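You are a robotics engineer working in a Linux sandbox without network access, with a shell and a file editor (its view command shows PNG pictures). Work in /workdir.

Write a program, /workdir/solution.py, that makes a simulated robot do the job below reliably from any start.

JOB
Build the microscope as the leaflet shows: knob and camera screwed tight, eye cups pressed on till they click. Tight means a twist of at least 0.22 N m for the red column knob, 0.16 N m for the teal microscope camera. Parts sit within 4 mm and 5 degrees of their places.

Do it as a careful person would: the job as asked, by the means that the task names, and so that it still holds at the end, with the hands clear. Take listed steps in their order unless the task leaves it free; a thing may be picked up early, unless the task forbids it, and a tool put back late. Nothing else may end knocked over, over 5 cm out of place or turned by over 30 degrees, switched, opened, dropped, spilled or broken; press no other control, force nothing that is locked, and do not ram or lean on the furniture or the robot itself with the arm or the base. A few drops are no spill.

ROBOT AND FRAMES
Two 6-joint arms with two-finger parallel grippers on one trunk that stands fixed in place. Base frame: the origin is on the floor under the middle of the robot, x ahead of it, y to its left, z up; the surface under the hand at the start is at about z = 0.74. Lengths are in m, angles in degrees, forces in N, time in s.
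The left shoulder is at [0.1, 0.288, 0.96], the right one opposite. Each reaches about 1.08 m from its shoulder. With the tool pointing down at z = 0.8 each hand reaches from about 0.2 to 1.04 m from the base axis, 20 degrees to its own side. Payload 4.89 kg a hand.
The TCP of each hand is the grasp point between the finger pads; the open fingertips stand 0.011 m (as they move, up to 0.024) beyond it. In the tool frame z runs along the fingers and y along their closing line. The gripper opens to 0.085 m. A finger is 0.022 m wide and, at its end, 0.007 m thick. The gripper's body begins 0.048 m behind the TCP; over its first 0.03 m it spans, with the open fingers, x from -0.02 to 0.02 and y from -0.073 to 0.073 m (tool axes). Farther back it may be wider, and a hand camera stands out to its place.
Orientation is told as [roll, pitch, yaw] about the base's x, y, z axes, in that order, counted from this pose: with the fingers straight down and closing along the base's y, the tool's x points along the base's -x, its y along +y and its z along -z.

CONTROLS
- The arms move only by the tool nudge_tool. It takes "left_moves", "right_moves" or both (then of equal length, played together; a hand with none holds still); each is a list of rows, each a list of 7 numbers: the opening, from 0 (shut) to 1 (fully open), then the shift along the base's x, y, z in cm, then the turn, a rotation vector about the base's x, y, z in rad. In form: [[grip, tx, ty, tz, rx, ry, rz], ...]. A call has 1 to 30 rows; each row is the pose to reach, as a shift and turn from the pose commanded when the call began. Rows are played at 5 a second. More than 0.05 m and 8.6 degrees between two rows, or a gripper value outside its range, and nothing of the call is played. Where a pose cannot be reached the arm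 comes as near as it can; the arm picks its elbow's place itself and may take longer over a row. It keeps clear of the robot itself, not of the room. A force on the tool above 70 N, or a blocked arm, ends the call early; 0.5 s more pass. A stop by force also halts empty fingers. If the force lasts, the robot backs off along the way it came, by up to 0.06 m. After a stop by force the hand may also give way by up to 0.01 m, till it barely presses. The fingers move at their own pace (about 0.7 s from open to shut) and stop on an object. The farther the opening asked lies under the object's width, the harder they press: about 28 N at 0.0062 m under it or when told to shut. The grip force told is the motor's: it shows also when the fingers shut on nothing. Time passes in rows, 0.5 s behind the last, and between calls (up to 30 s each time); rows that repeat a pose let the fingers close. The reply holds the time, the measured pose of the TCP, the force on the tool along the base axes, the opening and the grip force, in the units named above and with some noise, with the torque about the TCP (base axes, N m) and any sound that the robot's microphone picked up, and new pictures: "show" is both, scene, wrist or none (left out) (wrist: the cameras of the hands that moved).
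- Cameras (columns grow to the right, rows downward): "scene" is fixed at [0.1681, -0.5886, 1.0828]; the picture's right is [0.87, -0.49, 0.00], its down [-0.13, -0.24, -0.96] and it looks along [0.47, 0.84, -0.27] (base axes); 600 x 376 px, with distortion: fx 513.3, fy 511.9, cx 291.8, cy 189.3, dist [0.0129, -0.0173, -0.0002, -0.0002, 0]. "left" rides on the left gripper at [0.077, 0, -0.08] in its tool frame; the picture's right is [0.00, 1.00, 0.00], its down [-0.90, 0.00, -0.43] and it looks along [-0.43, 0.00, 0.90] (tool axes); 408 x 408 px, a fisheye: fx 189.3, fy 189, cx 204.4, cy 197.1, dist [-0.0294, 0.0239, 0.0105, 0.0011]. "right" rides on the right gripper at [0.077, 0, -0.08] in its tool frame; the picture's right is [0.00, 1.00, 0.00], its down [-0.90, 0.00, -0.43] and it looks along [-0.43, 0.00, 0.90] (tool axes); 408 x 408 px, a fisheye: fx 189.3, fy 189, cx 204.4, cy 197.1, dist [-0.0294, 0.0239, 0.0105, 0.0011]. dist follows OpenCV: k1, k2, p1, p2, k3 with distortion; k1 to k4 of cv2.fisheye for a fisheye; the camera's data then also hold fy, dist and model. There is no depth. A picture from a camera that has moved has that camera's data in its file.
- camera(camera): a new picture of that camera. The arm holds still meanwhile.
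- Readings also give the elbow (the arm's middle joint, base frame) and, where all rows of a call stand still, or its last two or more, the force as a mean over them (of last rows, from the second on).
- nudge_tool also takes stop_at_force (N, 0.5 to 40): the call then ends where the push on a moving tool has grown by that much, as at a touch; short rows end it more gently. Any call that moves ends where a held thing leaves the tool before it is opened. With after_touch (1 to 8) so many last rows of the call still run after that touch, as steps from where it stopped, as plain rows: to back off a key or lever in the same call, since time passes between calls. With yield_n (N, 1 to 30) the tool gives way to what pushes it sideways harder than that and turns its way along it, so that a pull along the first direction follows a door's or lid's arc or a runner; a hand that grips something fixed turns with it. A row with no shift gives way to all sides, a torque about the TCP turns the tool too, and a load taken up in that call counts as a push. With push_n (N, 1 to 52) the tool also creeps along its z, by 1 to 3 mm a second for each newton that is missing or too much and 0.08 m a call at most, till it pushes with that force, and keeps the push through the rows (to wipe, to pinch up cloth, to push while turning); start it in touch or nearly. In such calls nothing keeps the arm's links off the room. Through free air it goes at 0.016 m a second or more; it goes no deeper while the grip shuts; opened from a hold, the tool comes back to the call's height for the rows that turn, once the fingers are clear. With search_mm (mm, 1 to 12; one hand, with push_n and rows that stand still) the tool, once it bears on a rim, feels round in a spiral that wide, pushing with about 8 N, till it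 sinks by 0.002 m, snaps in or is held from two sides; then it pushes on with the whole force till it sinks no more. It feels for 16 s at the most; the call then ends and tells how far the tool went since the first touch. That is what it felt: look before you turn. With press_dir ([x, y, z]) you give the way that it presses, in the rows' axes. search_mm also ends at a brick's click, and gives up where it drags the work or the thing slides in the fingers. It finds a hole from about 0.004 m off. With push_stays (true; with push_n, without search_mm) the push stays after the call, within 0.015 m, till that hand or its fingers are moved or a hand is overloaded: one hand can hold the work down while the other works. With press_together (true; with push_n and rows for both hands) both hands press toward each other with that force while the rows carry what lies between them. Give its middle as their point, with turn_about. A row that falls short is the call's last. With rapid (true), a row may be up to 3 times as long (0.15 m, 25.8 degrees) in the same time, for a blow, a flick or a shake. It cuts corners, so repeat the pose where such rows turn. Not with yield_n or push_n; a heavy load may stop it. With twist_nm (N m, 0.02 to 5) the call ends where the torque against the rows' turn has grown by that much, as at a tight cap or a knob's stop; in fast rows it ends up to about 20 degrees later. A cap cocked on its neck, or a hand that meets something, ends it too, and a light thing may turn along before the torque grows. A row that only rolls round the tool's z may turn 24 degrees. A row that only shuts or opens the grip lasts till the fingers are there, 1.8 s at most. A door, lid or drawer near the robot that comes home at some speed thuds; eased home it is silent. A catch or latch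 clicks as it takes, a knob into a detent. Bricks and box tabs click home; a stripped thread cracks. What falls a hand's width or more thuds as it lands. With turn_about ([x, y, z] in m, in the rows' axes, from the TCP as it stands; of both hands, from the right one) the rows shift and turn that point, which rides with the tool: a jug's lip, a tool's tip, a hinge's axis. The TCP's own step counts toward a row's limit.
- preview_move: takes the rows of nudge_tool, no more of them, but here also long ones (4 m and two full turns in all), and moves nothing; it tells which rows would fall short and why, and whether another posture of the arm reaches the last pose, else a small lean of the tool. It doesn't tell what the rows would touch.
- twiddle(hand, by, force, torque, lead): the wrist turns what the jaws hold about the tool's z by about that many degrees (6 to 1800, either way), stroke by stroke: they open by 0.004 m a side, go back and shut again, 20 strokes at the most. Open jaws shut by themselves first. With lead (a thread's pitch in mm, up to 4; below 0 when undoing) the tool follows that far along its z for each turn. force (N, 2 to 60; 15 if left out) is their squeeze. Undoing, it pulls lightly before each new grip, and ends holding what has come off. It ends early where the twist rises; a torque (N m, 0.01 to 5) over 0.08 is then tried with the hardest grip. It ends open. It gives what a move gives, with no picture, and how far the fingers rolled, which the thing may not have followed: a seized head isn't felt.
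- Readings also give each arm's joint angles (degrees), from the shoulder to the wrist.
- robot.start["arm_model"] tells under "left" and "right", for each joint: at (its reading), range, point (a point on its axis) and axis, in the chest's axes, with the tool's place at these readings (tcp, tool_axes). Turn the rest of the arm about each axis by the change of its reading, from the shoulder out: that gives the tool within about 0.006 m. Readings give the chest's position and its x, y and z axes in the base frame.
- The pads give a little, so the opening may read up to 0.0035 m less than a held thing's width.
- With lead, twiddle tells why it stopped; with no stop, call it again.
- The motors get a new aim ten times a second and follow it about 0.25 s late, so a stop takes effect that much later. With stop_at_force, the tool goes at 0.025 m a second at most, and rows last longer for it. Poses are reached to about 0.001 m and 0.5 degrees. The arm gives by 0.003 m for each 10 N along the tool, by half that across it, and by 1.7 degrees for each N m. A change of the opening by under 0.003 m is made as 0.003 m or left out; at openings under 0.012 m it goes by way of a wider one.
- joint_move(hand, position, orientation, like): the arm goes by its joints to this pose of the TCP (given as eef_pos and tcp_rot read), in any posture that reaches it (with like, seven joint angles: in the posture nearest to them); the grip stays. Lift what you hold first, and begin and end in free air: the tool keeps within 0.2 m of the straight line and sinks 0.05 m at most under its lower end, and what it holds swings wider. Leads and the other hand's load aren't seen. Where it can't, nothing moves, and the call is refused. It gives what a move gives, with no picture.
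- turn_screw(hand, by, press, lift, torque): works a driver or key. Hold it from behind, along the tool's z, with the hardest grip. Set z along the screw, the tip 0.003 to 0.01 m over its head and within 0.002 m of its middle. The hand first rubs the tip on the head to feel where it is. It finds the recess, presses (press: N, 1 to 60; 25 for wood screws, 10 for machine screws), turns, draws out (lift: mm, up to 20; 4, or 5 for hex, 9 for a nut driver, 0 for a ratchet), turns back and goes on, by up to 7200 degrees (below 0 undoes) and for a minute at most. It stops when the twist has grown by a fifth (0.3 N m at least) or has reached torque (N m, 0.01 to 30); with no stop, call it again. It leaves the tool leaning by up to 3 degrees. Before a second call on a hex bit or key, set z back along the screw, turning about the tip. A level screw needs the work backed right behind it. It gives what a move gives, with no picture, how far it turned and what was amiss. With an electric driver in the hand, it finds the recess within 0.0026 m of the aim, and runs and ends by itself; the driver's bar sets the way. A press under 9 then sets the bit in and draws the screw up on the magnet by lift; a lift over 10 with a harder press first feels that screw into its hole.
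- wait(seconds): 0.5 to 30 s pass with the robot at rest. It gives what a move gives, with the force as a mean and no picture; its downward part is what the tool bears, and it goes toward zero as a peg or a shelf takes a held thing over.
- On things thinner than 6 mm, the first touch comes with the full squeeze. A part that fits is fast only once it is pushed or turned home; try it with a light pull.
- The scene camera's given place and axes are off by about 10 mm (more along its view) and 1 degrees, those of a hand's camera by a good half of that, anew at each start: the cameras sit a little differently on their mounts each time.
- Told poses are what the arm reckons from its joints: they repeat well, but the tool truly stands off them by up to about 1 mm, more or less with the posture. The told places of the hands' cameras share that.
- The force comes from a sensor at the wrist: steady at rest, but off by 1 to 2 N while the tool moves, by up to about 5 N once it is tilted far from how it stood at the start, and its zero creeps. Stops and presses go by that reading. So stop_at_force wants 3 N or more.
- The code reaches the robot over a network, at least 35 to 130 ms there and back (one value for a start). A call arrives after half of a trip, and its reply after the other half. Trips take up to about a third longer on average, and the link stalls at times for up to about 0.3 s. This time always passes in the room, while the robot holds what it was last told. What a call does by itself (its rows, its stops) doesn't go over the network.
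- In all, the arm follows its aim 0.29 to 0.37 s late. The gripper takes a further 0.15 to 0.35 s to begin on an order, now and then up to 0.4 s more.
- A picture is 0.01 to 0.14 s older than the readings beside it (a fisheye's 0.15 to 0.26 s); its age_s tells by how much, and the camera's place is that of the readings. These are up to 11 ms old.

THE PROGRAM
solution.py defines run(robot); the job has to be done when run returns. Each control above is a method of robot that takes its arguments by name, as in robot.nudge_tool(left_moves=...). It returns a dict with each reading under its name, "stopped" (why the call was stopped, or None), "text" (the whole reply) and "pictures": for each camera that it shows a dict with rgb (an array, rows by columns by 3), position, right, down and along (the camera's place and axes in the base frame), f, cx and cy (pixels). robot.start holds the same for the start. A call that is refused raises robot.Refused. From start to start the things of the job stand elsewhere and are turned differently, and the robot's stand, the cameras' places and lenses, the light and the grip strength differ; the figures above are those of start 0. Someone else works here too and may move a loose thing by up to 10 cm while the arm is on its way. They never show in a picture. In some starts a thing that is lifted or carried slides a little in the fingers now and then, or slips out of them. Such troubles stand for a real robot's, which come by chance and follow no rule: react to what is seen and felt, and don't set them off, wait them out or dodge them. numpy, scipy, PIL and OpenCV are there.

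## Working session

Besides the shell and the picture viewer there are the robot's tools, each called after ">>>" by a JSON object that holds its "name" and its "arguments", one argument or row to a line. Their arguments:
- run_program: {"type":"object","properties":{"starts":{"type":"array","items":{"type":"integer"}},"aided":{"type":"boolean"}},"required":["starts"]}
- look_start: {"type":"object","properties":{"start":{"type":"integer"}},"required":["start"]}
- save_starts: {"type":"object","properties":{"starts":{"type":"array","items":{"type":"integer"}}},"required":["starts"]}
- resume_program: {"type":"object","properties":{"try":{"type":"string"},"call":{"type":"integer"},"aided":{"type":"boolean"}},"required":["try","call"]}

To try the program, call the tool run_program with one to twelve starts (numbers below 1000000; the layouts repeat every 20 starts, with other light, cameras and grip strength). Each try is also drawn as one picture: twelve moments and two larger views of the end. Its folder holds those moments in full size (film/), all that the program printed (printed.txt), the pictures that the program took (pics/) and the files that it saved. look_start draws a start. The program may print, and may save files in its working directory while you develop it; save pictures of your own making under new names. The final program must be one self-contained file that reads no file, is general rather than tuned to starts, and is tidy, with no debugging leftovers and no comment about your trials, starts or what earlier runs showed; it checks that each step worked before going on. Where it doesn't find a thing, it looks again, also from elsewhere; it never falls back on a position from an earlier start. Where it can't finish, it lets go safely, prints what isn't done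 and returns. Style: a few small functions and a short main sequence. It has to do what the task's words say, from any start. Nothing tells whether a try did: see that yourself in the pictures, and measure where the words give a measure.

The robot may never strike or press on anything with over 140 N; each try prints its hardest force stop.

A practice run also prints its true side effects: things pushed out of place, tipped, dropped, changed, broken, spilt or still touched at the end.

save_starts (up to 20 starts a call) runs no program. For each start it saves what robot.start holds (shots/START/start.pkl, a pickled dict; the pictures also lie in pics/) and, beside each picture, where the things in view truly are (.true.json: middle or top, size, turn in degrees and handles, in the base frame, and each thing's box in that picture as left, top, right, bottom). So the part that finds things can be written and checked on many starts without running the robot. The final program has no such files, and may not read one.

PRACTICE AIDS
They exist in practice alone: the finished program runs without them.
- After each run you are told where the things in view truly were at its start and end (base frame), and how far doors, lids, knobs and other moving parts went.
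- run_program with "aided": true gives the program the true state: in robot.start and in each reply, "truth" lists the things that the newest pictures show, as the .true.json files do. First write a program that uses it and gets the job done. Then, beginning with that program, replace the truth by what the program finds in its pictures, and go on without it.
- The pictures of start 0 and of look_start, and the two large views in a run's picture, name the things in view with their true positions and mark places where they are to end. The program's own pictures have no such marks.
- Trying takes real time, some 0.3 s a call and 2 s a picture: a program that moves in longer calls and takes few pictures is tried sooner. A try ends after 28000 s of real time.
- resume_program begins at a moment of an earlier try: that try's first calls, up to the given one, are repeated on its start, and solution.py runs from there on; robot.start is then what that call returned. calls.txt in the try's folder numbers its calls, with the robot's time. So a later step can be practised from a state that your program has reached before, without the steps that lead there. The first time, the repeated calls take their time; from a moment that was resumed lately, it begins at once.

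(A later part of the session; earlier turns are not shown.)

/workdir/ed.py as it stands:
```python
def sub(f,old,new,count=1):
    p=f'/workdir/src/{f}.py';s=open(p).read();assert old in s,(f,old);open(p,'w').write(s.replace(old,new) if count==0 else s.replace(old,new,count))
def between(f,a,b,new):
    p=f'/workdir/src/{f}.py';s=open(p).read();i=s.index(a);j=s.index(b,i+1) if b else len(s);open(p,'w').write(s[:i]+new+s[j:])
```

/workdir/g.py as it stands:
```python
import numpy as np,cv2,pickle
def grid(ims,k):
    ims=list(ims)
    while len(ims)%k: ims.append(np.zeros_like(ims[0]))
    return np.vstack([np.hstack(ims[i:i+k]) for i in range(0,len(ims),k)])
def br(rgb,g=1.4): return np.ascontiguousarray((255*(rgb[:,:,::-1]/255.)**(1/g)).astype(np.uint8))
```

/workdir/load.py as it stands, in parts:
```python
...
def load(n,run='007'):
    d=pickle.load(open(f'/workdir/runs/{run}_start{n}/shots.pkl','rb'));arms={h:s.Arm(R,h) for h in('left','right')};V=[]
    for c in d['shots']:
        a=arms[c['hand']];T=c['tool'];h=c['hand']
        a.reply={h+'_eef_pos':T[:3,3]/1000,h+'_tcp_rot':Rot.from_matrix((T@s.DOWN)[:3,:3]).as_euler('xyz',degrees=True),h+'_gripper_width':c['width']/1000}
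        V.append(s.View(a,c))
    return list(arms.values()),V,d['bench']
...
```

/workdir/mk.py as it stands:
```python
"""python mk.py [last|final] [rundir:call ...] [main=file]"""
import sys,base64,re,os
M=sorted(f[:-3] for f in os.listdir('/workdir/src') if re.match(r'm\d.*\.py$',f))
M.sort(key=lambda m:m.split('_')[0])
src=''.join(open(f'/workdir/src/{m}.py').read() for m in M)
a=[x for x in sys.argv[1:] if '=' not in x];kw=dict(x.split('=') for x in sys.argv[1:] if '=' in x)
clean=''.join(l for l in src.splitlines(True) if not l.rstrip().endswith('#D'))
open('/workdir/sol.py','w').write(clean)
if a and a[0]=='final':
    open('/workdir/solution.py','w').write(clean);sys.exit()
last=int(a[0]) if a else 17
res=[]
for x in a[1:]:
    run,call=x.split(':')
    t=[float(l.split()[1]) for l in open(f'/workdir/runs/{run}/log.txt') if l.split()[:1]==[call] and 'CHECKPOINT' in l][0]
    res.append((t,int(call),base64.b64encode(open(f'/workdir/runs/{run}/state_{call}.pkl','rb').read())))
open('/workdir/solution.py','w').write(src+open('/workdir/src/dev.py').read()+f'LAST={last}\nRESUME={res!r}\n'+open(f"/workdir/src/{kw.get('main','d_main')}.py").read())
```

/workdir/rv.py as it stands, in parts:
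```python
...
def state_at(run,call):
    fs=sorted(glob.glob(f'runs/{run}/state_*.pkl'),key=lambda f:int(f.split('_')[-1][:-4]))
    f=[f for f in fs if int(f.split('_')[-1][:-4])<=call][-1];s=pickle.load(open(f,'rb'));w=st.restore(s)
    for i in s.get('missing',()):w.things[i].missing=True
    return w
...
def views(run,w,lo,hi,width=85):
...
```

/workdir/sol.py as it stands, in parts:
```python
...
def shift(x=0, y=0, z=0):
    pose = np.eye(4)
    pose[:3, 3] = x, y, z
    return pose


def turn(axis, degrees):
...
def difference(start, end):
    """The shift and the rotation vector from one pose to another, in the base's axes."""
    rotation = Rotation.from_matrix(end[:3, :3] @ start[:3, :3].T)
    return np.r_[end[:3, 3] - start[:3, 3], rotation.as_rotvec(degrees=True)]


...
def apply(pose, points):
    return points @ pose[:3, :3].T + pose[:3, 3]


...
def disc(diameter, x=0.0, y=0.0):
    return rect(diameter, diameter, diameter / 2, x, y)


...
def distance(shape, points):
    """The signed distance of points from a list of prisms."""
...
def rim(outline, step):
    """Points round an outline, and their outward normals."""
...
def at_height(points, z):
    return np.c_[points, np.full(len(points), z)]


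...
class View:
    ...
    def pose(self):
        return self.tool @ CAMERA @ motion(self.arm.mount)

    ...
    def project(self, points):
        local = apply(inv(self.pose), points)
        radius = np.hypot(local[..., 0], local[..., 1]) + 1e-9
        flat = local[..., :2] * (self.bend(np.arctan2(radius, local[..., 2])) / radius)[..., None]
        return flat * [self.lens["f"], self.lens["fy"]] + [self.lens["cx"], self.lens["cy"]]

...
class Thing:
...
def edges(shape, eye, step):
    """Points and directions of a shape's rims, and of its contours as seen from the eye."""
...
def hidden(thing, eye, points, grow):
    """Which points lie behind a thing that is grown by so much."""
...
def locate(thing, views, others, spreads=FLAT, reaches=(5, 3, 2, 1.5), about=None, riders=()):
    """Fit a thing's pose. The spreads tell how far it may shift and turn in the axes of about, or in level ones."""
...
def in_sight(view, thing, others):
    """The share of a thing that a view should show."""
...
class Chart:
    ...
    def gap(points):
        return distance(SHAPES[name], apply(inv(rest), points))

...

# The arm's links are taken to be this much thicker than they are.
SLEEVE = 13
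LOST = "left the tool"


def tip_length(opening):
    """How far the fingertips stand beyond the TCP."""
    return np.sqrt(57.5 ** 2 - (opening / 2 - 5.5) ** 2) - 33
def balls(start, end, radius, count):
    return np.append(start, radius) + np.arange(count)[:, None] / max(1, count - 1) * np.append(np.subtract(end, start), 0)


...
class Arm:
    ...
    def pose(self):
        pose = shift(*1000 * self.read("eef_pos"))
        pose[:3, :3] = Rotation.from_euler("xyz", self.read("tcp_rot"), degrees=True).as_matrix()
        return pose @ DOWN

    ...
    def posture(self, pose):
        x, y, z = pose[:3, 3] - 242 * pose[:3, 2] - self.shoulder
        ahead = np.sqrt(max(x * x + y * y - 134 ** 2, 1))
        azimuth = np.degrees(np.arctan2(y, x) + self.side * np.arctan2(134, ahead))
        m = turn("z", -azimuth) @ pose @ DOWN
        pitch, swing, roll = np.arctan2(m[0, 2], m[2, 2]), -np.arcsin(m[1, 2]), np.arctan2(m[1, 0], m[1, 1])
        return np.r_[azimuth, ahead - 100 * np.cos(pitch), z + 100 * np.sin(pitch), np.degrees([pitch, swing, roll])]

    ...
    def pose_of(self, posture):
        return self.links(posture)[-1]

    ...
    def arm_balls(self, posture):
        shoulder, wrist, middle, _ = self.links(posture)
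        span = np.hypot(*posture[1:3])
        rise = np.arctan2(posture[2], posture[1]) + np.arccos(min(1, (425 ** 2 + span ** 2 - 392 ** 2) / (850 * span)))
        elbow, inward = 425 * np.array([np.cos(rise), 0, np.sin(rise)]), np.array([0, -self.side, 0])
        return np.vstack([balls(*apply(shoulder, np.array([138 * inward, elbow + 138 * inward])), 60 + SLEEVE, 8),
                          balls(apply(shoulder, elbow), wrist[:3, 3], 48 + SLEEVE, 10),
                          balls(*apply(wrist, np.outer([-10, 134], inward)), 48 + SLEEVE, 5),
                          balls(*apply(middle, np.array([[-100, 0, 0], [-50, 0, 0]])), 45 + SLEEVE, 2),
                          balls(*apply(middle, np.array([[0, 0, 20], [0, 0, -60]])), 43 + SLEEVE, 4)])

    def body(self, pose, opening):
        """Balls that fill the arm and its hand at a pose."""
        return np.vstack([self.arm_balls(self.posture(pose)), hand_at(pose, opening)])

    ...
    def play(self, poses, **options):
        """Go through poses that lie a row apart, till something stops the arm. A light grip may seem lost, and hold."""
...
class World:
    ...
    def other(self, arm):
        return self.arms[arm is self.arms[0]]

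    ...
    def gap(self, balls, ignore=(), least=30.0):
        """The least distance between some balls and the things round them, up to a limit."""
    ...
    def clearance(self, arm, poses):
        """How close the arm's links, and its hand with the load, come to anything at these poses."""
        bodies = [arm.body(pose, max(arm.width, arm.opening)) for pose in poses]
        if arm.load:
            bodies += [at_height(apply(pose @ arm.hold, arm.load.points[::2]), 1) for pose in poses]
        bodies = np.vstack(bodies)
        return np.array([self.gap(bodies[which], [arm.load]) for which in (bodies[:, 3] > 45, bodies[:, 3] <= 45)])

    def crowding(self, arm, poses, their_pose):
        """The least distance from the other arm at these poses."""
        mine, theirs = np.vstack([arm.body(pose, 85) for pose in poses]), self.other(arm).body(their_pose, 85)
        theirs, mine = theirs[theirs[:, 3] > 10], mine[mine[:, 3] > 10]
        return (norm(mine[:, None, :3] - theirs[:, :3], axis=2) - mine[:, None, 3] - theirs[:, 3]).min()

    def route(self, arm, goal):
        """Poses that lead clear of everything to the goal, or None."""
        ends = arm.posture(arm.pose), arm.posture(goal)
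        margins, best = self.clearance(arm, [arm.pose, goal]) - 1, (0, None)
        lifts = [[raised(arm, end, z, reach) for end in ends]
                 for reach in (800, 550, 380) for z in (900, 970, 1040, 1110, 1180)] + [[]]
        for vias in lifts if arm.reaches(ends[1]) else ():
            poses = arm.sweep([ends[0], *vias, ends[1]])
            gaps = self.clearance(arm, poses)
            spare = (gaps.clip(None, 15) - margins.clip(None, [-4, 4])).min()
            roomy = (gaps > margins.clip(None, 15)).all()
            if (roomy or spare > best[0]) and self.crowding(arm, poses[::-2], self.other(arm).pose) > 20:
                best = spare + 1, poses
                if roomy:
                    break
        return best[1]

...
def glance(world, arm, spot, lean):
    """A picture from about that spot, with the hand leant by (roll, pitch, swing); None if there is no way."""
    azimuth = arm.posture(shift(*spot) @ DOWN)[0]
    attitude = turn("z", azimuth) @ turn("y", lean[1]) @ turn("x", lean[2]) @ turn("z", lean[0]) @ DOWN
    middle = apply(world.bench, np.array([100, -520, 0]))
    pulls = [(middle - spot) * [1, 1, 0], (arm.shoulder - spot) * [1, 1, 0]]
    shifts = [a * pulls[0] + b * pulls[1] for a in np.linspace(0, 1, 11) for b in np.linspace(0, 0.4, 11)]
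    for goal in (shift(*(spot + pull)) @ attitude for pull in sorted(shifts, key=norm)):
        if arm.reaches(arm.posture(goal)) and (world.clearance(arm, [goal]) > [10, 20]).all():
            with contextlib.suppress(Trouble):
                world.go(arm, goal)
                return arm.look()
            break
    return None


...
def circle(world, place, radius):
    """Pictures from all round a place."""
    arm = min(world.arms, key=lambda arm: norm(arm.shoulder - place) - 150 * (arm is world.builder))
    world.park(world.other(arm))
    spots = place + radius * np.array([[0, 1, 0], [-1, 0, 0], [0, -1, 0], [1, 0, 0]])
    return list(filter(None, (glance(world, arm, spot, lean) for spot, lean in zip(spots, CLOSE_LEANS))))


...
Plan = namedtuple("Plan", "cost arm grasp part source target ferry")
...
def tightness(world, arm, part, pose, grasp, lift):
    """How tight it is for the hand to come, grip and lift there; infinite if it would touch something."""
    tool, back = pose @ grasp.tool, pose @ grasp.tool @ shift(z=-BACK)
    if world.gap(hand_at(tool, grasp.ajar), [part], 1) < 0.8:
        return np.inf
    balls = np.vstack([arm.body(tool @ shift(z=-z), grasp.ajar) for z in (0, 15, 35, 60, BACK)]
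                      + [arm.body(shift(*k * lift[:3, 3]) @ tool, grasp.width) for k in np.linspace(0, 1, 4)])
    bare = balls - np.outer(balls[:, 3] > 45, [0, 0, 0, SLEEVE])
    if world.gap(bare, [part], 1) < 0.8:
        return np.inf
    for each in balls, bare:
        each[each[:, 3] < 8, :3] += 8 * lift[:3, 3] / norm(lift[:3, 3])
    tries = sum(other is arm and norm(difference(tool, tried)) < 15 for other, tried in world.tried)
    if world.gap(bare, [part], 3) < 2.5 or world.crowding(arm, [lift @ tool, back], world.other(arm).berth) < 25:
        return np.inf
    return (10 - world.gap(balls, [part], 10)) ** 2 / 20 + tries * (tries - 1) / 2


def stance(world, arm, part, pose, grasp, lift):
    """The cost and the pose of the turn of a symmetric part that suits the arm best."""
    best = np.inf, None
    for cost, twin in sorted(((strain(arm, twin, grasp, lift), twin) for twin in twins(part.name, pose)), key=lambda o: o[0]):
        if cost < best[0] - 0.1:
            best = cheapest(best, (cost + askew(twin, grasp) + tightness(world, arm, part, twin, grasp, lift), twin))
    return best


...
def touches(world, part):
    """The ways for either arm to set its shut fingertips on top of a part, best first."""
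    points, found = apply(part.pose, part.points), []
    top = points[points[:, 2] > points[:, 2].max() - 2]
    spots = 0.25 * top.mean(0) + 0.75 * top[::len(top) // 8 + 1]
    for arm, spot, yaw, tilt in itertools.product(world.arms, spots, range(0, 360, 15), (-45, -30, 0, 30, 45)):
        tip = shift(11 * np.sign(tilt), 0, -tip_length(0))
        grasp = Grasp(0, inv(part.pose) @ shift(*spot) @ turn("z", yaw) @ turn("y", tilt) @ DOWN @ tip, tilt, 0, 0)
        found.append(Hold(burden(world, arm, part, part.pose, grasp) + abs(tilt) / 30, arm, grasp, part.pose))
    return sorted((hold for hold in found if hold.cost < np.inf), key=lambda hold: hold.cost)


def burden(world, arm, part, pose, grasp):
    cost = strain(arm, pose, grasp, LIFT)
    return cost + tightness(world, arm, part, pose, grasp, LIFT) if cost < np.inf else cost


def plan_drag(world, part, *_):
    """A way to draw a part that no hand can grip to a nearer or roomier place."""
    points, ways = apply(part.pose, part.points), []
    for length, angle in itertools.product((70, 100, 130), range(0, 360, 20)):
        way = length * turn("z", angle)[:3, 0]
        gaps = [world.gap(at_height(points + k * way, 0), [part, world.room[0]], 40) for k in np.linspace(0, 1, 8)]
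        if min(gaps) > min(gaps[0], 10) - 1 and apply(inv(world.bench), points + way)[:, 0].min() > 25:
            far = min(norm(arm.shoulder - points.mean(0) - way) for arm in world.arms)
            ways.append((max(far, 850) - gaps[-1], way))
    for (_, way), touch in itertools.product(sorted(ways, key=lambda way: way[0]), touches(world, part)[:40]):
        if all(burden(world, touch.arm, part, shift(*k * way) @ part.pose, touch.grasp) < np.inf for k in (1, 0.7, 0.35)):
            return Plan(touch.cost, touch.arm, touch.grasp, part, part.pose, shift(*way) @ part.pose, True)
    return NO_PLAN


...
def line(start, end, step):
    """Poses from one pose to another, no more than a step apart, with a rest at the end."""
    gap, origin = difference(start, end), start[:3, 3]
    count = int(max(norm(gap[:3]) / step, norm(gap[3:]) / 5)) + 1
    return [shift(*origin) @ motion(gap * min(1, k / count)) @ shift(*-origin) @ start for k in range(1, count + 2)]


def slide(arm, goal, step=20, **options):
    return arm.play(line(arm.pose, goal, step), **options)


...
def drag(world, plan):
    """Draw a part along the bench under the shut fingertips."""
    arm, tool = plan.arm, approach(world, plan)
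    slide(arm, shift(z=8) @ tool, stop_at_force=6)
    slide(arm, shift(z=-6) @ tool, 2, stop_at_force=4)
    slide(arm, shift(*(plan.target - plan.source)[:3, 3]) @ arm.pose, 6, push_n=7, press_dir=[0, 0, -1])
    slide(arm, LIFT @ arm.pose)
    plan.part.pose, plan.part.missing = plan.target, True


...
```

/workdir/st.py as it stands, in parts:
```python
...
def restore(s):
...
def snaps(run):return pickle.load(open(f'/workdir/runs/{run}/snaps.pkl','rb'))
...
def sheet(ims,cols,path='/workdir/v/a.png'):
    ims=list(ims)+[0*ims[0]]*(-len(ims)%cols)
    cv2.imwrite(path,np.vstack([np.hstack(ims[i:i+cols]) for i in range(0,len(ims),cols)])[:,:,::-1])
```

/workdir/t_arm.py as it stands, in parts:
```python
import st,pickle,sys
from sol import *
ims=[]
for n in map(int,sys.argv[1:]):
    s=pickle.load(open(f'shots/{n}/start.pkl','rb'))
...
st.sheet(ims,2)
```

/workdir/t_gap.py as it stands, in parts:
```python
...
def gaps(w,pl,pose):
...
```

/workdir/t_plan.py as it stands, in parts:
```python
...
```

View /workdir/v/a.png

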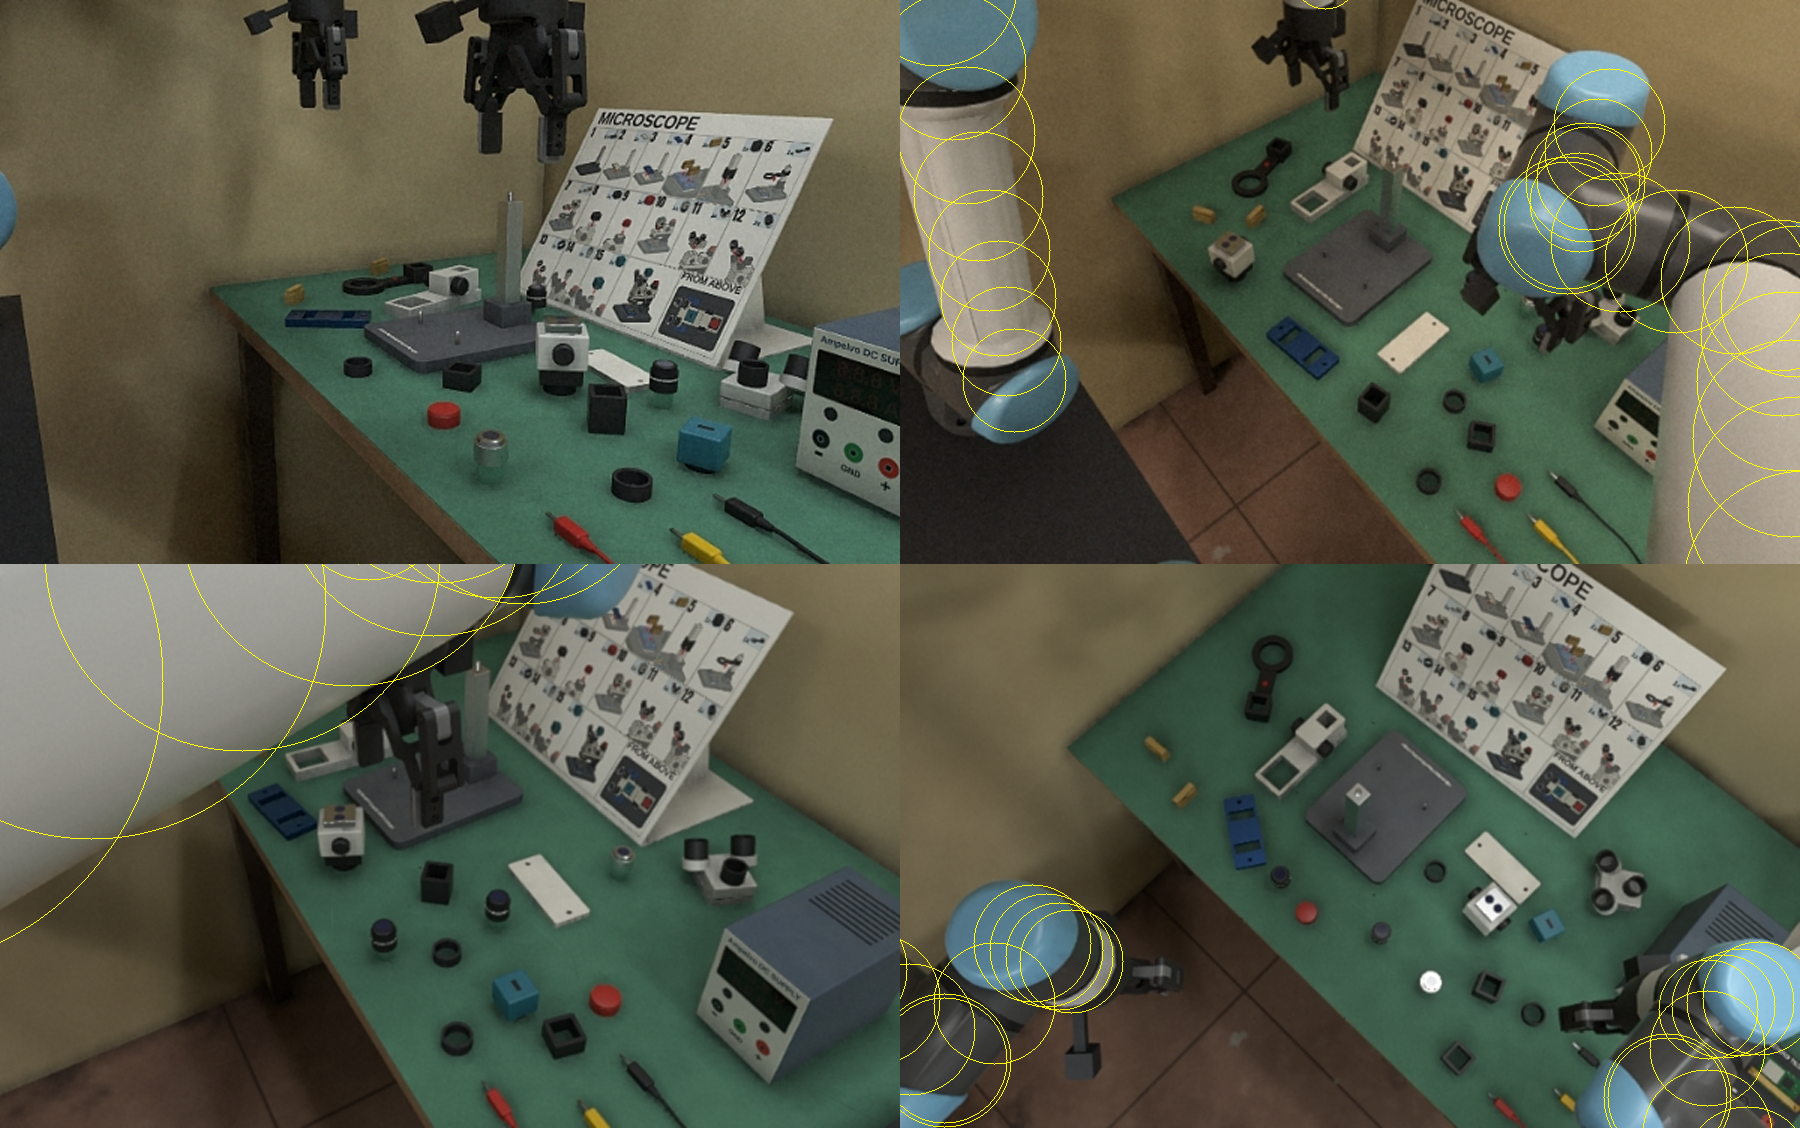

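View /workdir/runs/018_start219/film/05_380s.png

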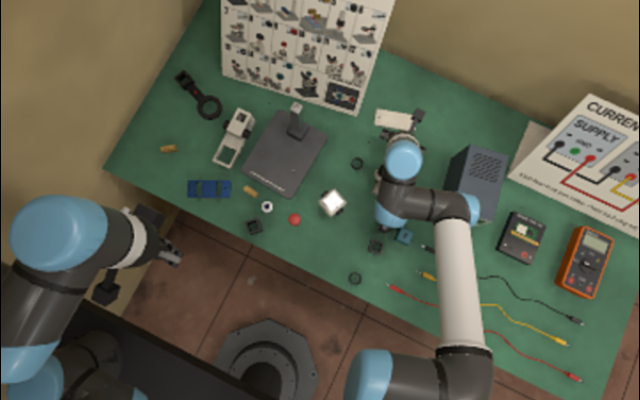

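```bash
cd /workdir && export OMP_NUM_THREADS=1 OPENBLAS_NUM_THREADS=1 && rm -rf /tmp/src_018 && cp -r src /tmp/src_018 && python - <<'E'
from ed import *
sub('m3_arm','''# The arm's links are taken to be this much thicker than they are.
SLEEVE = 13
''','')
between('m3_arm','''        return np.vstack([balls(*apply(shoulder, np.array([138''','''    def body(''','''        return np.vstack([balls(*apply(shoulder, np.array([138 * inward, elbow + 138 * inward])), 66, 8),
                          balls(apply(shoulder, elbow), wrist[:3, 3], 54, 10),
                          balls(*apply(wrist, np.outer([-26, 134], inward)), 54, 6),
                          balls(*apply(middle, np.array([[-126, 0, 0], [-50, 0, 0]])), 52, 3),
                          balls(*apply(middle, np.array([[0, 0, 26], [0, 0, -60]])), 50, 4)])

''')
sub('m4_world','''            spare = (gaps.clip(None, 15) - margins.clip(None, [-4, 4])).min()
            roomy = (gaps > margins.clip(None, 15)).all()
            if (roomy or spare > best[0]) and self.crowding(arm, poses[::-2], self.other(arm).pose) > 20:''','''            spare = (gaps - margins.clip(None, 4)).min()
            roomy = (gaps > margins.clip(None, [20, 15])).all()
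            if (roomy or spare > best[0]) and self.crowding(arm, poses[::-2], self.other(arm).pose) > 30:''')
sub('m4_world','(world.clearance(arm, [goal]) > [10, 20]).all()','world.clearance(arm, [goal]).min() > 18')
between('m5_plan','''    bare = balls - np.outer''','''def stance''','''    if world.gap(balls, [part], 1) < 0.8:
        return np.inf
    balls[balls[:, 3] < 8, :3] += 8 * lift[:3, 3] / norm(lift[:3, 3])
    if world.gap(balls, [part], 3) < 2.5 or world.crowding(arm, [lift @ tool, back], world.other(arm).berth) < 35:
        return np.inf
    balls[balls[:, 3] > 45, 3] += 6
    tries = sum(other is arm and norm(difference(tool, tried)) < 15 for other, tried in world.tried)
    return (10 - world.gap(balls, [part], 10)) ** 2 / 20 + tries * (tries - 1) / 2


''')
sub('m5_plan','spots = 0.25 * top.mean(0) + 0.75 * top[::len(top) // 8 + 1]','spots = (top.mean(0) + top[::len(top) // 8 + 1]) / 2')
sub('m5_plan','''        if all(burden(world, touch.arm, part, shift(*k * way) @ part.pose, touch.grasp) < np.inf for k in (1, 0.7, 0.35)):
            return Plan(touch.cost, touch.arm, touch.grasp, part, part.pose, shift(*way) @ part.pose, True)''','''        poses = [shift(*k * way - [0, 0, 3]) @ part.pose for k in np.linspace(1, 0, 8)]
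        if all(burden(world, touch.arm, part, pose, touch.grasp) < touch.cost + 3 for pose in poses):
            return Plan(touch.cost, touch.arm, touch.grasp, part, part.pose, shift(*way) @ part.pose, True)''')
sub('m6_task','''    slide(arm, shift(*(plan.target - plan.source)[:3, 3]) @ arm.pose, 6, push_n=7, press_dir=[0, 0, -1])
''','''    pressed = shift(z=-3.5) @ arm.pose
    arm.play([pressed] * 4 + line(pressed, shift(*(plan.target - plan.source)[:3, 3]) @ pressed, 6))
''')
E
sed -i 's/+SLEEVE/+6/' t_gap.py; sed -i 's/-SLEEVE/-6/' t_arm.py; grep -n SLEEVE src/*.py; python mk.py 17; (python t_gap.py 0 1 2 3 4 5 6 7 8 9 > /tmp/g0.txt &  python t_gap.py 10 11 12 13 14 15 16 17 18 19 > /tmp/g1.txt; wait); cat /tmp/g0.txt /tmp/g1.txt
```

```text
0 ring light drag F1.0 (14, 'walls', 18) | ring light plan_drag 49
1  16
2 heat pad plan 1.8 (17, 'base', 17) 49
3  16
4  15
5 heat pad plan 2.0 (17, 'base', 23) 20
6  19
7  21
8 heat pad plan 1.7 (17, 'base', 18) | board holder plan 7.0 (18, 'walls', 8) | ring light plan_drag 24
9  13
10  16
11 heat pad plan 1.6 (17, 'base', 17) 28
12  18
13  23
14  27
15 heat pad plan 1.5 (17, 'base', 18) | ring light plan 3.2 (17, 'walls', 18) 18
16 heat pad plan 6.3 (15, 'base', 20) | ring light plan 6.8 (16, 'walls', 18) 21
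17  26
18  16
19 heat pad #### 17
```

```bash
cd /workdir && export OMP_NUM_THREADS=1 OPENBLAS_NUM_THREADS=1 && python - <<'E'
from ed import *
between('m3_arm','''        return np.vstack([balls(*apply(shoulder, np.array([138''','''    def body(''','''        caps = [apply(wrist @ turn("x", -90 * self.side), CAP), apply(middle @ shift(-100) @ turn("y", -90), CAP)]
        return np.vstack([balls(*apply(shoulder, np.array([138 * inward, elbow + 138 * inward])), 66, 8),
                          balls(apply(shoulder, elbow), wrist[:3, 3], 54, 10),
                          balls(*apply(wrist, np.outer([-8, 134], inward)), 52, 6),
                          balls(*apply(middle, np.array([[-108, 0, 0], [-50, 0, 0]])), 51, 3),
                          balls(*apply(middle, np.array([[0, 0, 26], [0, 0, -60]])), 49, 4),
                          at_height(np.vstack(caps), 17)])

''')
sub('m3_arm','''LOST = "left the tool"
''','''LOST = "left the tool"

# Points round the lid of a wrist motor.
CAP = at_height(rim(disc(64), 17)[0], 50)
''')
E
python mk.py 17; cat > t_lean.py <<'E'
import rv,st,glob,json
from sol import *
w=rv.state_at('018_start219',76)
def rep(a,p):
    B=a.arm_balls(np.array(p));out=[]
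    for t in w.room+w.things:
        d=distance(t.shape,apply(inv(t.pose),B[:,:3]))-B[:,3]
        if d.min()<25:out.append((t.name,round(d.min()),int(d.argmin()),B[d.argmin()].round().tolist()))
    print(np.round(p),out)
a=w.arms[0];p=np.array([-21.71,744.17,-61.66,-40.04,24.88,-152.34]);rep(a,p)
T=a.pose_of(p)
for d in ((0,0,-22),(-10,3,-22),(-20,6,-22),(0,0,-29)):rep(a,a.posture(shift(*d)@T))
a=w.arms[1];T=a.pose_of([15.54,677.64,-33.50,-29.56,-7.45,166.78])
for k in np.linspace(0,1,8):rep(a,a.posture(shift(98*k,82*k,0)@T))
rep(a,[16.84,802.25,-23.02,-29.05,-9.03,-14.93]);print(len(CAP))
E
python t_lean.py; python t_arm.py 3 12
```

```text
[ -22.  744.  -62.  -40.   25. -152.] [('zoom body', 3, 49, [687.0, 32.0, 842.0, 17.0])]
[ -22.  744.  -84.  -40.   25. -152.] [('zoom body', -16, 48, [689.0, 48.0, 825.0, 17.0])]
[ -22.  734.  -84.  -40.   25. -152.] [('zoom body', -16, 48, [679.0, 51.0, 825.0, 17.0])]
[ -22.  724.  -84.  -40.   25. -152.] [('zoom body', -16, 48, [669.0, 54.0, 825.0, 17.0])]
[ -22.  744.  -91.  -40.   25. -152.] [('zoom body', -21, 48, [689.0, 48.0, 818.0, 17.0])]
[ 16. 678. -34. -30.  -7. 167.] []
[ 16. 696. -33. -29.  -8. 166.] []
[ 17. 713. -33. -29.  -8. 166.] [('power supply', 18, 40, [779.0, -257.0, 904.0, 17.0])]
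[ 17. 731. -33. -29.  -8. 165.] [('power supply', 10, 40, [795.0, -246.0, 904.0, 17.0])]
[ 18. 749. -33. -29.  -8. 165.] [('power supply', 2, 39, [797.0, -239.0, 896.0, 17.0])]
[ 18. 767. -33. -29.  -9. 165.] [('power supply', 1, 39, [812.0, -227.0, 896.0, 17.0])]
[ 19. 785. -33. -29.  -9. 164.] [('power supply', 1, 39, [828.0, -215.0, 896.0, 17.0])]
[ 19. 803. -33. -29.  -9. 164.] [('power supply', 2, 38, [828.0, -209.0, 896.0, 17.0])]
[ 17. 802. -23. -29.  -9. -15.] [('power supply', 9, 18, [830.0, -195.0, 937.0, 52.0])]
12
```

View /workdir/v/a.png

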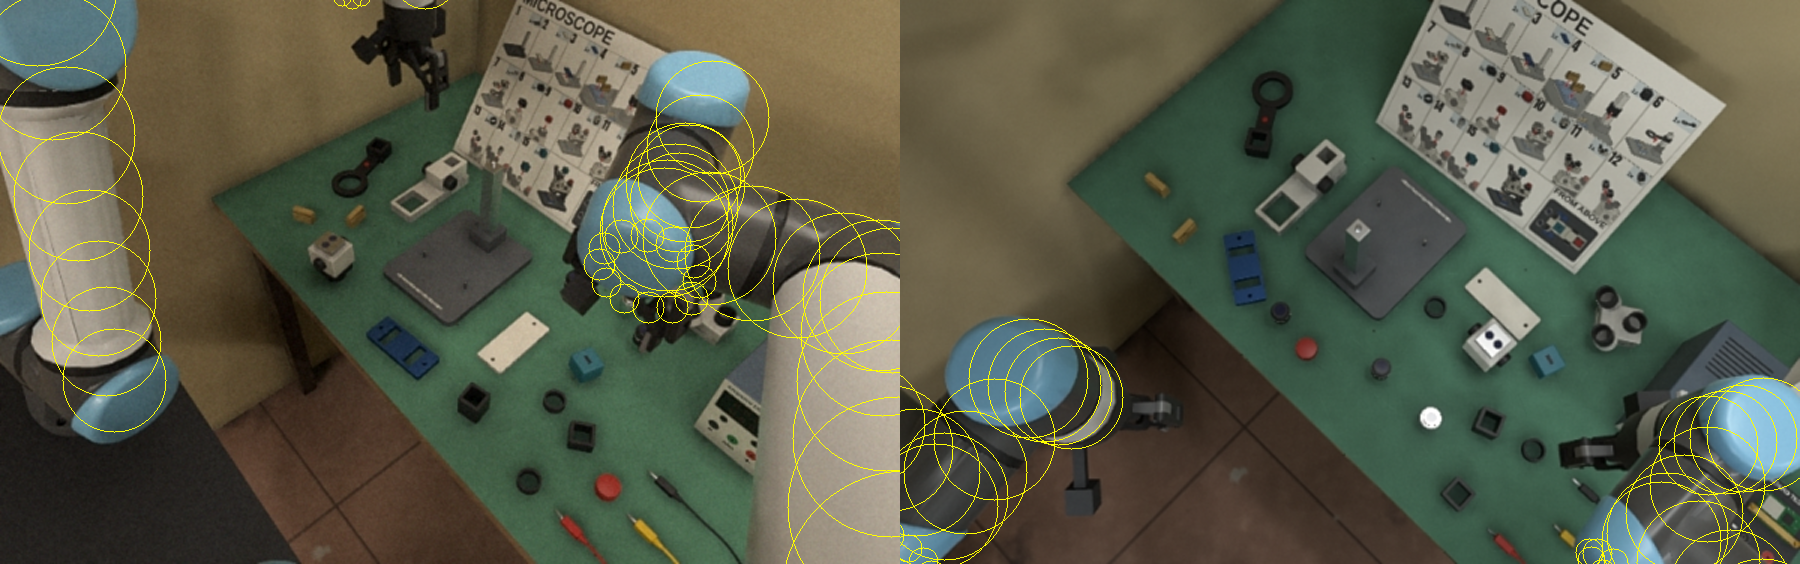

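```bash
cd /workdir && export OMP_NUM_THREADS=1 OPENBLAS_NUM_THREADS=1 && cat > t_lean2.py <<'E'
import rv,st,glob,json
from sol import *
w=rv.state_at('018_start219',76)
V=rv.views('018_start219',w,0,200)
ps=w.things[1];ims=[]
V.sort(key=lambda v:-in_sight(v,ps,[])/norm(v.pose[:3,3]-ps.pose[:3,3]))
last=[]
for v in V:
    if any(norm(v.pose[:3,3]-p)<60 for p in last):continue
    last.append(v.pose[:3,3]);im=cv2.resize((255*(v.rgb/255.)**.7).astype(np.uint8),None,fx=1.4,fy=1.4,interpolation=cv2.INTER_CUBIC)
    pts,_=edges(ps.shape,apply(inv(ps.pose),v.pose[:3,3]),4);W=apply(ps.pose,pts);W=W[~hidden(ps,v.pose[:3,3],W,-.4)]
    for q in v.project(W):cv2.circle(im,tuple(int(x) for x in (q+.5)*1.4),0,(255,255,0),1)
    print(v.n,v.pose[:3,3]);ims.append(im)
    if len(ims)==6:break
st.sheet(ims,3)
t=Thing(ps.name,ps.pose);print(locate(t,V[:14],[],(10,10,10,0,0,5)),difference(ps.pose,t.pose))
E
python t_lean2.py
```

```text
92 [ 839.34 -261.34 1037.92]
94 [ 903.86 -183.93 1053.62]
90 [ 731.18 -180.69 1039.46]
12 [ 847.74  -82.17 1055.35]
8 [ 727.71 -140.91 1100.66]
149 [ 755.81   -1.99 1031.05]
Match(share=np.float32(0.4157245), count=np.float32(1070.0748)) [ 1.78  0.51  0.89  0.    0.   -0.67]
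```

View /workdir/v/a.png

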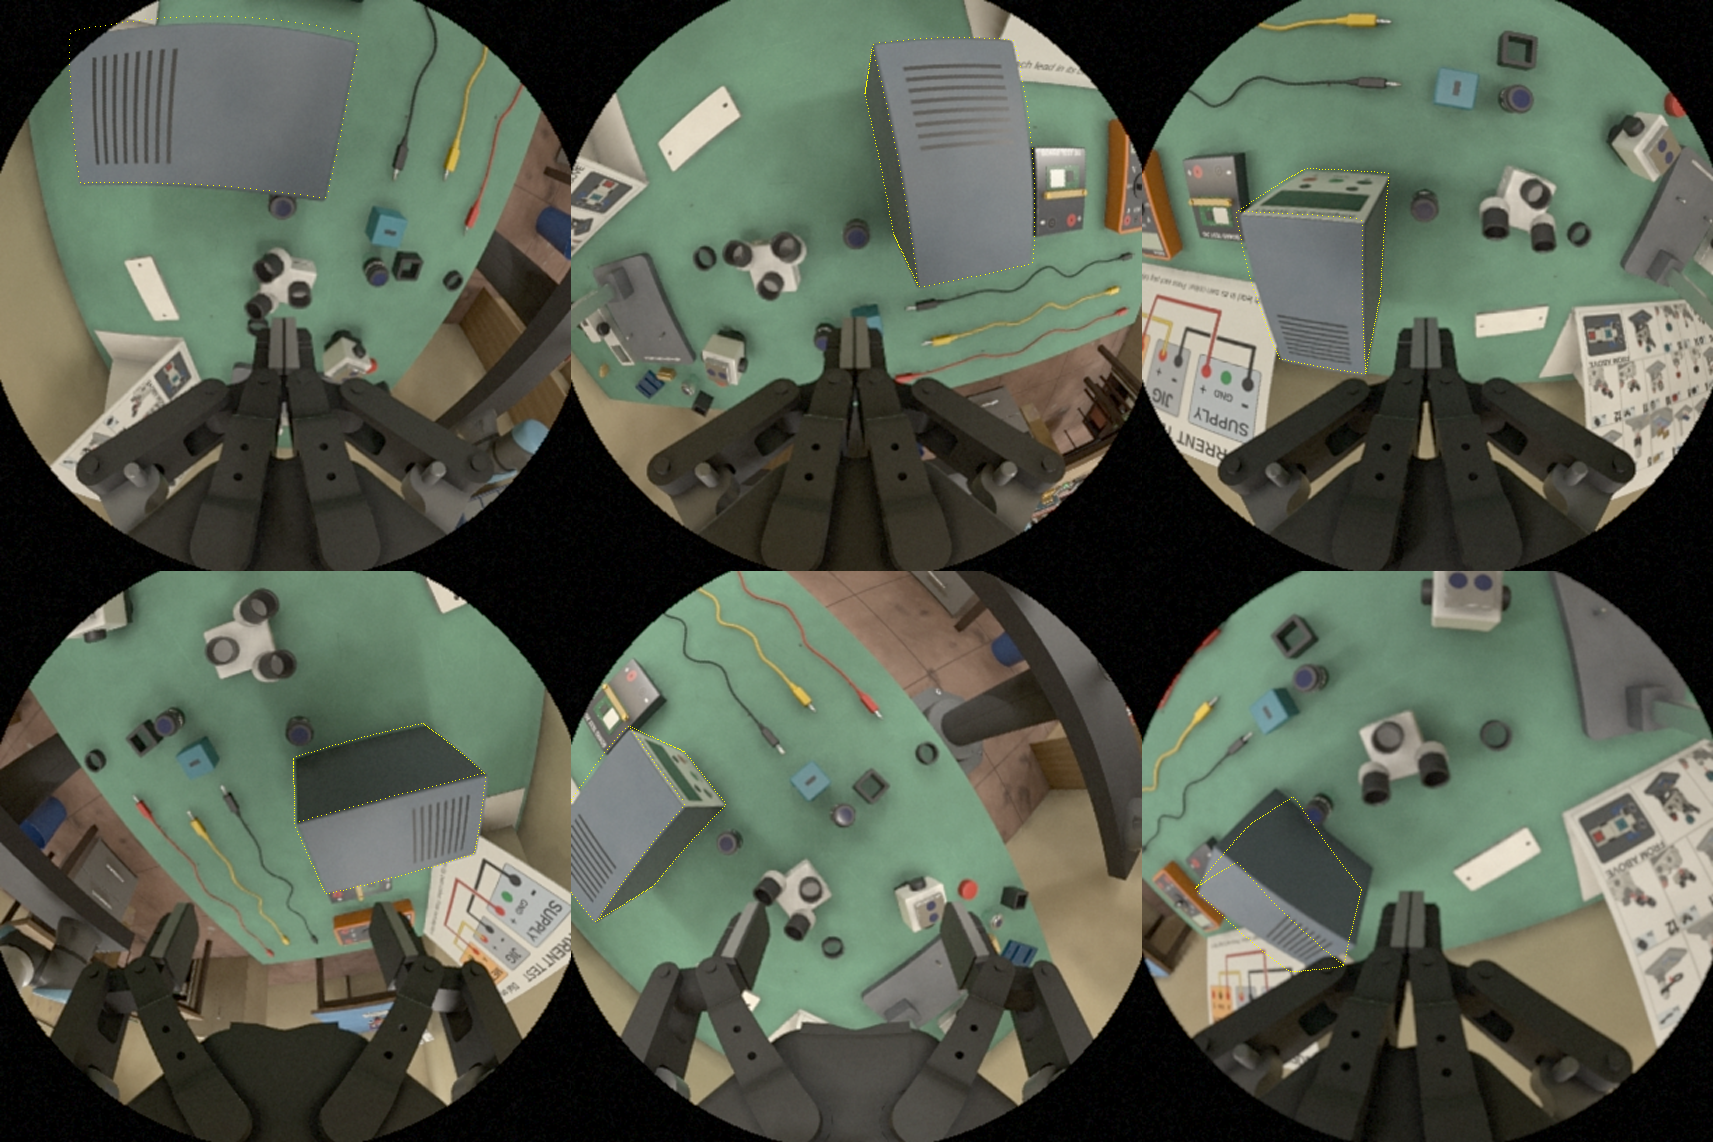

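```bash
cd /workdir && export OMP_NUM_THREADS=1 OPENBLAS_NUM_THREADS=1 && for r in 014_start104 015_start104; do grep -B4 -A2 leant runs/$r/log.txt | cut -c1-420; done; grep -l "leant" runs/*/log.txt runs/*/printed.txt; python - <<'E'
import pickle,numpy as np
s=pickle.load(open('/workdir/shots/0/start.pkl','rb'))
print(s['arm_model']['right'])
E
```

```text
 310  747.0 TROUBLE the eye cup did not go in
 310  747.0 CHECKPOINT ==== eye cup
 312  751.6 hold 0.85 [0.94 -0.66 -0.00 -0.00 -0.00 0.00] 4.80
 312  751.6 hold 0.90 [2.59 -0.50 0.04 0.18 -3.75 0.10] 4.80
 314  755.8 lower -4 at [0.56 0.23 0.13 -0.01 -0.03 -0.04] [1.10 0.10 0.60 -0.01 0.06 0.04] the left forearm leant on some
 317  759.1 set down False [0.63 -0.72 0.00 0.00 0.00 -0.00]
 317  759.1 plan 3.00 left [6.02 13.80 33.67 0.00 30.00 0.00] 6 
 334  782.6 lower -1 at [0.42 0.08 0.41 0.20 -0.09 -0.05] [-2.30 1.00 4.50 0.00 0.18 -0.02] 
 336  784.8 lower 22 at [0.24 0.52 20.34 0.11 -0.19 -0.01] [0.20 0.20 0.80 0.00 0.02 -0.01] 
 338  789.3 hold 0.70 [-0.11 -0.69 -0.00 -0.00 -0.00 0.00] 33.70
 338  789.3 hold 0.72 [-0.31 -0.59 0.20 0.28 0.04 0.06] 33.70
 340  793.6 lower -4 at [0.60 0.07 -0.41 -0.00 0.10 0.00] [0.80 -0.10 0.80 -0.01 0.00 0.03] the left forearm leant on some
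 343  797.0 set down False [0.40 -0.35 0.00 0.00 0.00 -0.00]
 343  797.0 CHECKPOINT ==== wall 6.5
runs/014_start104/log.txt
runs/015_start104/log.txt
runs/018_start219/log.txt
{'at': [24.66, 17.8, 0.0, 86.06, 103.89, 90.03, 24.77], 'range': [[-170.0, 170.0], [-95.0, 112.0], [0.0, 0.0], [2.0, 164.0], [-66.0, 273.0], [-170.0, 170.0], [-175.0, 175.0]], 'point': [[0.06, -0.42, 0.0], [0.0024, -0.2946, 0.0], [0.0024, -0.2946, 0.0], [0.1752, -0.3594, 0.4046], [0.5211, -0.2007, 0.3107], [0.4681, -0.0853, 0.3107], [0.559, -0.0436, 0.2107]], 'axis': [[0.0, 0.0, 1.0], [-0.4172, 0.9088, 0.0], [0.0, 0.0, 0.0], [-0.4172, 0.9088, 0.0], [0.4172, -0.9088, 0.0], [-0.9088, -0.4172, -0.0005], [0.0006, -0.0002, -1.0]], 'slides': [False, False, False, False, False, False, False], 'tcp': [0.5591, -0.0436, 0.0687], 'tool_axes': [[-1.0, 0.002, -0.0006], [0.002, 1.0, -0.0002], [0.0006, -0.0002, -1.0]]}
```

```bash
cd /workdir && export OMP_NUM_THREADS=1 OPENBLAS_NUM_THREADS=1 && python - <<'E'
from ed import *
between('m3_arm','''        caps = [''','''    def body(''','''        return np.vstack([balls(*apply(shoulder, np.array([138 * inward, elbow + 138 * inward])), 66, 8),
                          balls(apply(shoulder, elbow), wrist[:3, 3], 54, 10),
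                          balls(*apply(wrist, np.outer([-9, 134], inward)), 55, 6),
                          balls(*apply(middle, np.array([[-114, 0, 0], [-50, 0, 0]])), 52, 3),
                          balls(*apply(middle, np.array([[0, 0, 26], [0, 0, -60]])), 49, 4),
                          at_height(apply(wrist @ turn("x", -90 * self.side), CAP), 20)])

''')
sub('m3_arm','CAP = at_height(rim(disc(64), 17)[0], 50)','CAP = at_height(rim(disc(74), 19)[0], 44)')
E
python mk.py 17; python t_lean.py; sed -i 's/-B\[:,3\]+6/-B[:,3]/; s/g\[0\]<19/g[0]<10/' t_gap.py;  (python t_gap.py 0 2 4 5 8 11 > /tmp/g0.txt &  python t_gap.py 15 16 17 19 > /tmp/g1.txt; wait); cat /tmp/g0.txt /tmp/g1.txt
```

```text
[ -22.  744.  -62.  -40.   25. -152.] [('zoom body', 15, 24, [692.0, 24.0, 889.0, 52.0])]
[ -22.  744.  -84.  -40.   25. -152.] [('zoom body', -6, 24, [692.0, 24.0, 867.0, 52.0])]
[ -22.  734.  -84.  -40.   25. -152.] [('zoom body', -6, 24, [682.0, 27.0, 867.0, 52.0])]
[ -22.  724.  -84.  -40.   25. -152.] [('zoom body', -6, 24, [672.0, 30.0, 867.0, 52.0])]
[ -22.  744.  -91.  -40.   25. -152.] [('zoom body', -13, 24, [692.0, 24.0, 860.0, 52.0])]
[ 16. 678. -34. -30.  -7. 167.] []
[ 16. 696. -33. -29.  -8. 166.] [('power supply', 24, 40, [765.0, -262.0, 900.0, 20.0])]
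[ 17. 713. -33. -29.  -8. 166.] [('power supply', 11, 40, [781.0, -251.0, 900.0, 20.0])]
[ 17. 731. -33. -29.  -8. 165.] [('power supply', 3, 40, [797.0, -239.0, 900.0, 20.0])]
[ 18. 749. -33. -29.  -8. 165.] [('power supply', -5, 39, [796.0, -232.0, 891.0, 20.0])]
[ 18. 767. -33. -29.  -9. 165.] [('power supply', -7, 39, [812.0, -221.0, 891.0, 20.0])]
[ 19. 785. -33. -29.  -9. 164.] [('power supply', -7, 38, [809.0, -215.0, 891.0, 20.0])]
[ 19. 803. -33. -29.  -9. 164.] [('power supply', -4, 38, [824.0, -204.0, 892.0, 20.0])]
[ 17. 802. -23. -29.  -9. -15.] [('power supply', 3, 39, [849.0, -227.0, 901.0, 20.0])]
12
0 ring light drag F1.0 (6, 'walls', 31) | ring light plan_drag 43
2 jaw plan 2.0 (6, 'walls', 31) | ring light plan F6.7 (9, 'walls', 31) | ring light plan 3.5 (5, 'walls', 42) 35
4  18
5 ring light plan F5.1 (9, 'walls', 42) 25
8 ring light plan 6.7 (6, 'walls', 42) 30
11 jaw plan 0.5 (7, 'walls', 31) 24
15  17
16 heat pad plan 8.5 (6, 'base', 19) | jaw plan 3.4 (7, 'walls', 31) | ring light plan 3.5 (7, 'walls', 31) 18
17 head plan 0.9 (9, 'knob', 33) 28
19 heat pad plan_drag | heat pad plan_drag 28
```

```bash
cd /workdir && export OMP_NUM_THREADS=1 OPENBLAS_NUM_THREADS=1 && cat > t_gap2.py <<'E'
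import st,glob,sys
from sol import *
for run in sorted(glob.glob('runs/01[4-8]_*')):
    try:S=st.snaps(run[5:])
    except Exception as e:continue
    for s in S:
        if s['tag'] not in ('pre','down','post'):continue
        try:w=st.restore(s['state'])
        except Exception as e:break
        a=w.arms[s['hand']=='right'];best=(99,)
        for z in 0,40,85:
            T=s['tool']@shift(z=z);B=a.arm_balls(a.posture(T))
            for t in w.room+w.things:
                d=distance(t.shape,apply(inv(t.pose),B[:,:3]))-B[:,3]
                best=min(best,(round(d.min(),1),t.name,int(d.argmin()),z))
        if best[0]<5:print(run[5:],s['n'],s['tag'],best,flush=True)
E
python t_gap2.py; cat wall.py | head -40
```

```text
014_start101 188 pre (np.float64(-9.1), 'walls', 31, 85)
014_start101 225 pre (np.float64(-3.7), 'walls', 31, 85)
014_start102 50 pre (np.float64(-0.8), 'walls', 8, 0)
014_start102 78 pre (np.float64(-9.2), 'walls', 31, 85)
014_start104 110 pre (np.float64(0.3), 'walls', 31, 85)
014_start104 300 pre (np.float64(0.4), 'eye cup', 19, 85)
014_start104 317 down (np.float64(-3.6), 'eye cup', 19, 85)
014_start104 319 pre (np.float64(1.7), 'eye cup', 19, 85)
014_start104 336 down (np.float64(2.2), 'eye cup', 19, 85)
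014_start104 338 pre (np.float64(3.0), 'eye cup', 19, 85)
014_start104 383 pre (np.float64(1.3), 'eye cup', 35, 85)
015_start104 471 pre (np.float64(1.8), 'eye cup', 35, 85)
016_start104 372 pre (np.float64(1.1), 'eye cup', 35, 85)
016_start105 89 pre (np.float64(1.1), 'walls', 31, 85)
016_start116 119 pre (np.float64(-2.7), 'walls', 31, 85)
017_start104 129 down (np.float64(-0.4), 'stand', 24, 85)
018_start201 118 pre (np.float64(2.6), 'walls', 31, 85)
018_start202 132 pre (np.float64(4.2), 'walls', 42, 0)
018_start203 297 down (np.float64(-13.5), 'bench', 23, 85)
018_start206 130 down (np.float64(-1.5), 'walls', 42, 0)
018_start216 110 pre (np.float64(-2.5), 'walls', 31, 85)
018_start216 317 pre (np.float64(2.8), 'eye cup', 36, 85)
018_start217 90 pre (np.float64(4.7), 'walls', 31, 85)
018_start217 136 pre (np.float64(0.2), 'walls', 31, 85)
018_start217 378 pre (np.float64(3.2), 'eye cup', 33, 85)
018_start219 100 pre (np.float64(4.8), 'power supply', 38, 85)
018_start219 120 pre (np.float64(4.6), 'power supply', 38, 85)
018_start219 140 pre (np.float64(4.2), 'power supply', 38, 85)
018_start219 159 pre (np.float64(2.5), 'power supply', 39, 85)
018_start219 177 pre (np.float64(2.7), 'power supply', 39, 85)
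from g import *
import solution as s
ims=[]
for n in (112,100,107,110,113):
    d=pickle.load(open(f'runs/007_start{n}/shots.pkl','rb'));B=d['bench']
    g=np.stack(np.meshgrid(np.arange(-900,800,5.),[0.],np.arange(700,-500,-5.),indexing='ij'),-1)[:,0].transpose(1,0,2)
    for i in ((0,8,10,12,13) if n==112 else (0,9,10,12,13)):
        c=d['shots'][i];uv=s.project(c,s.apply(B,g)).astype(np.float32)
        im=cv2.remap(br(c['rgb']),uv[...,0],uv[...,1],cv2.INTER_LINEAR);im[::20,::4]=(0,255,255);im[::4,::20]=(0,255,255);im[140,:]=(0,0,255);im[:,180]=(0,0,255);ims.append(im)
cv2.imwrite('v/t.png',grid(ims,5))
d=pickle.load(open(f'runs/007_start112/shots.pkl','rb'));B=np.linalg.inv(d['bench'])
class R: start=None
a=s.Arm(R,'left')
for i in (8,9,13):
    T=d['shots'][i]['tool'];q=a.posture(T);b=a.arm_balls(q);print(q.round());print(np.c_[s.apply(B,b[:,:3]),b[:,3]][[0,7,8,12,17,18,21,23]].round())
```

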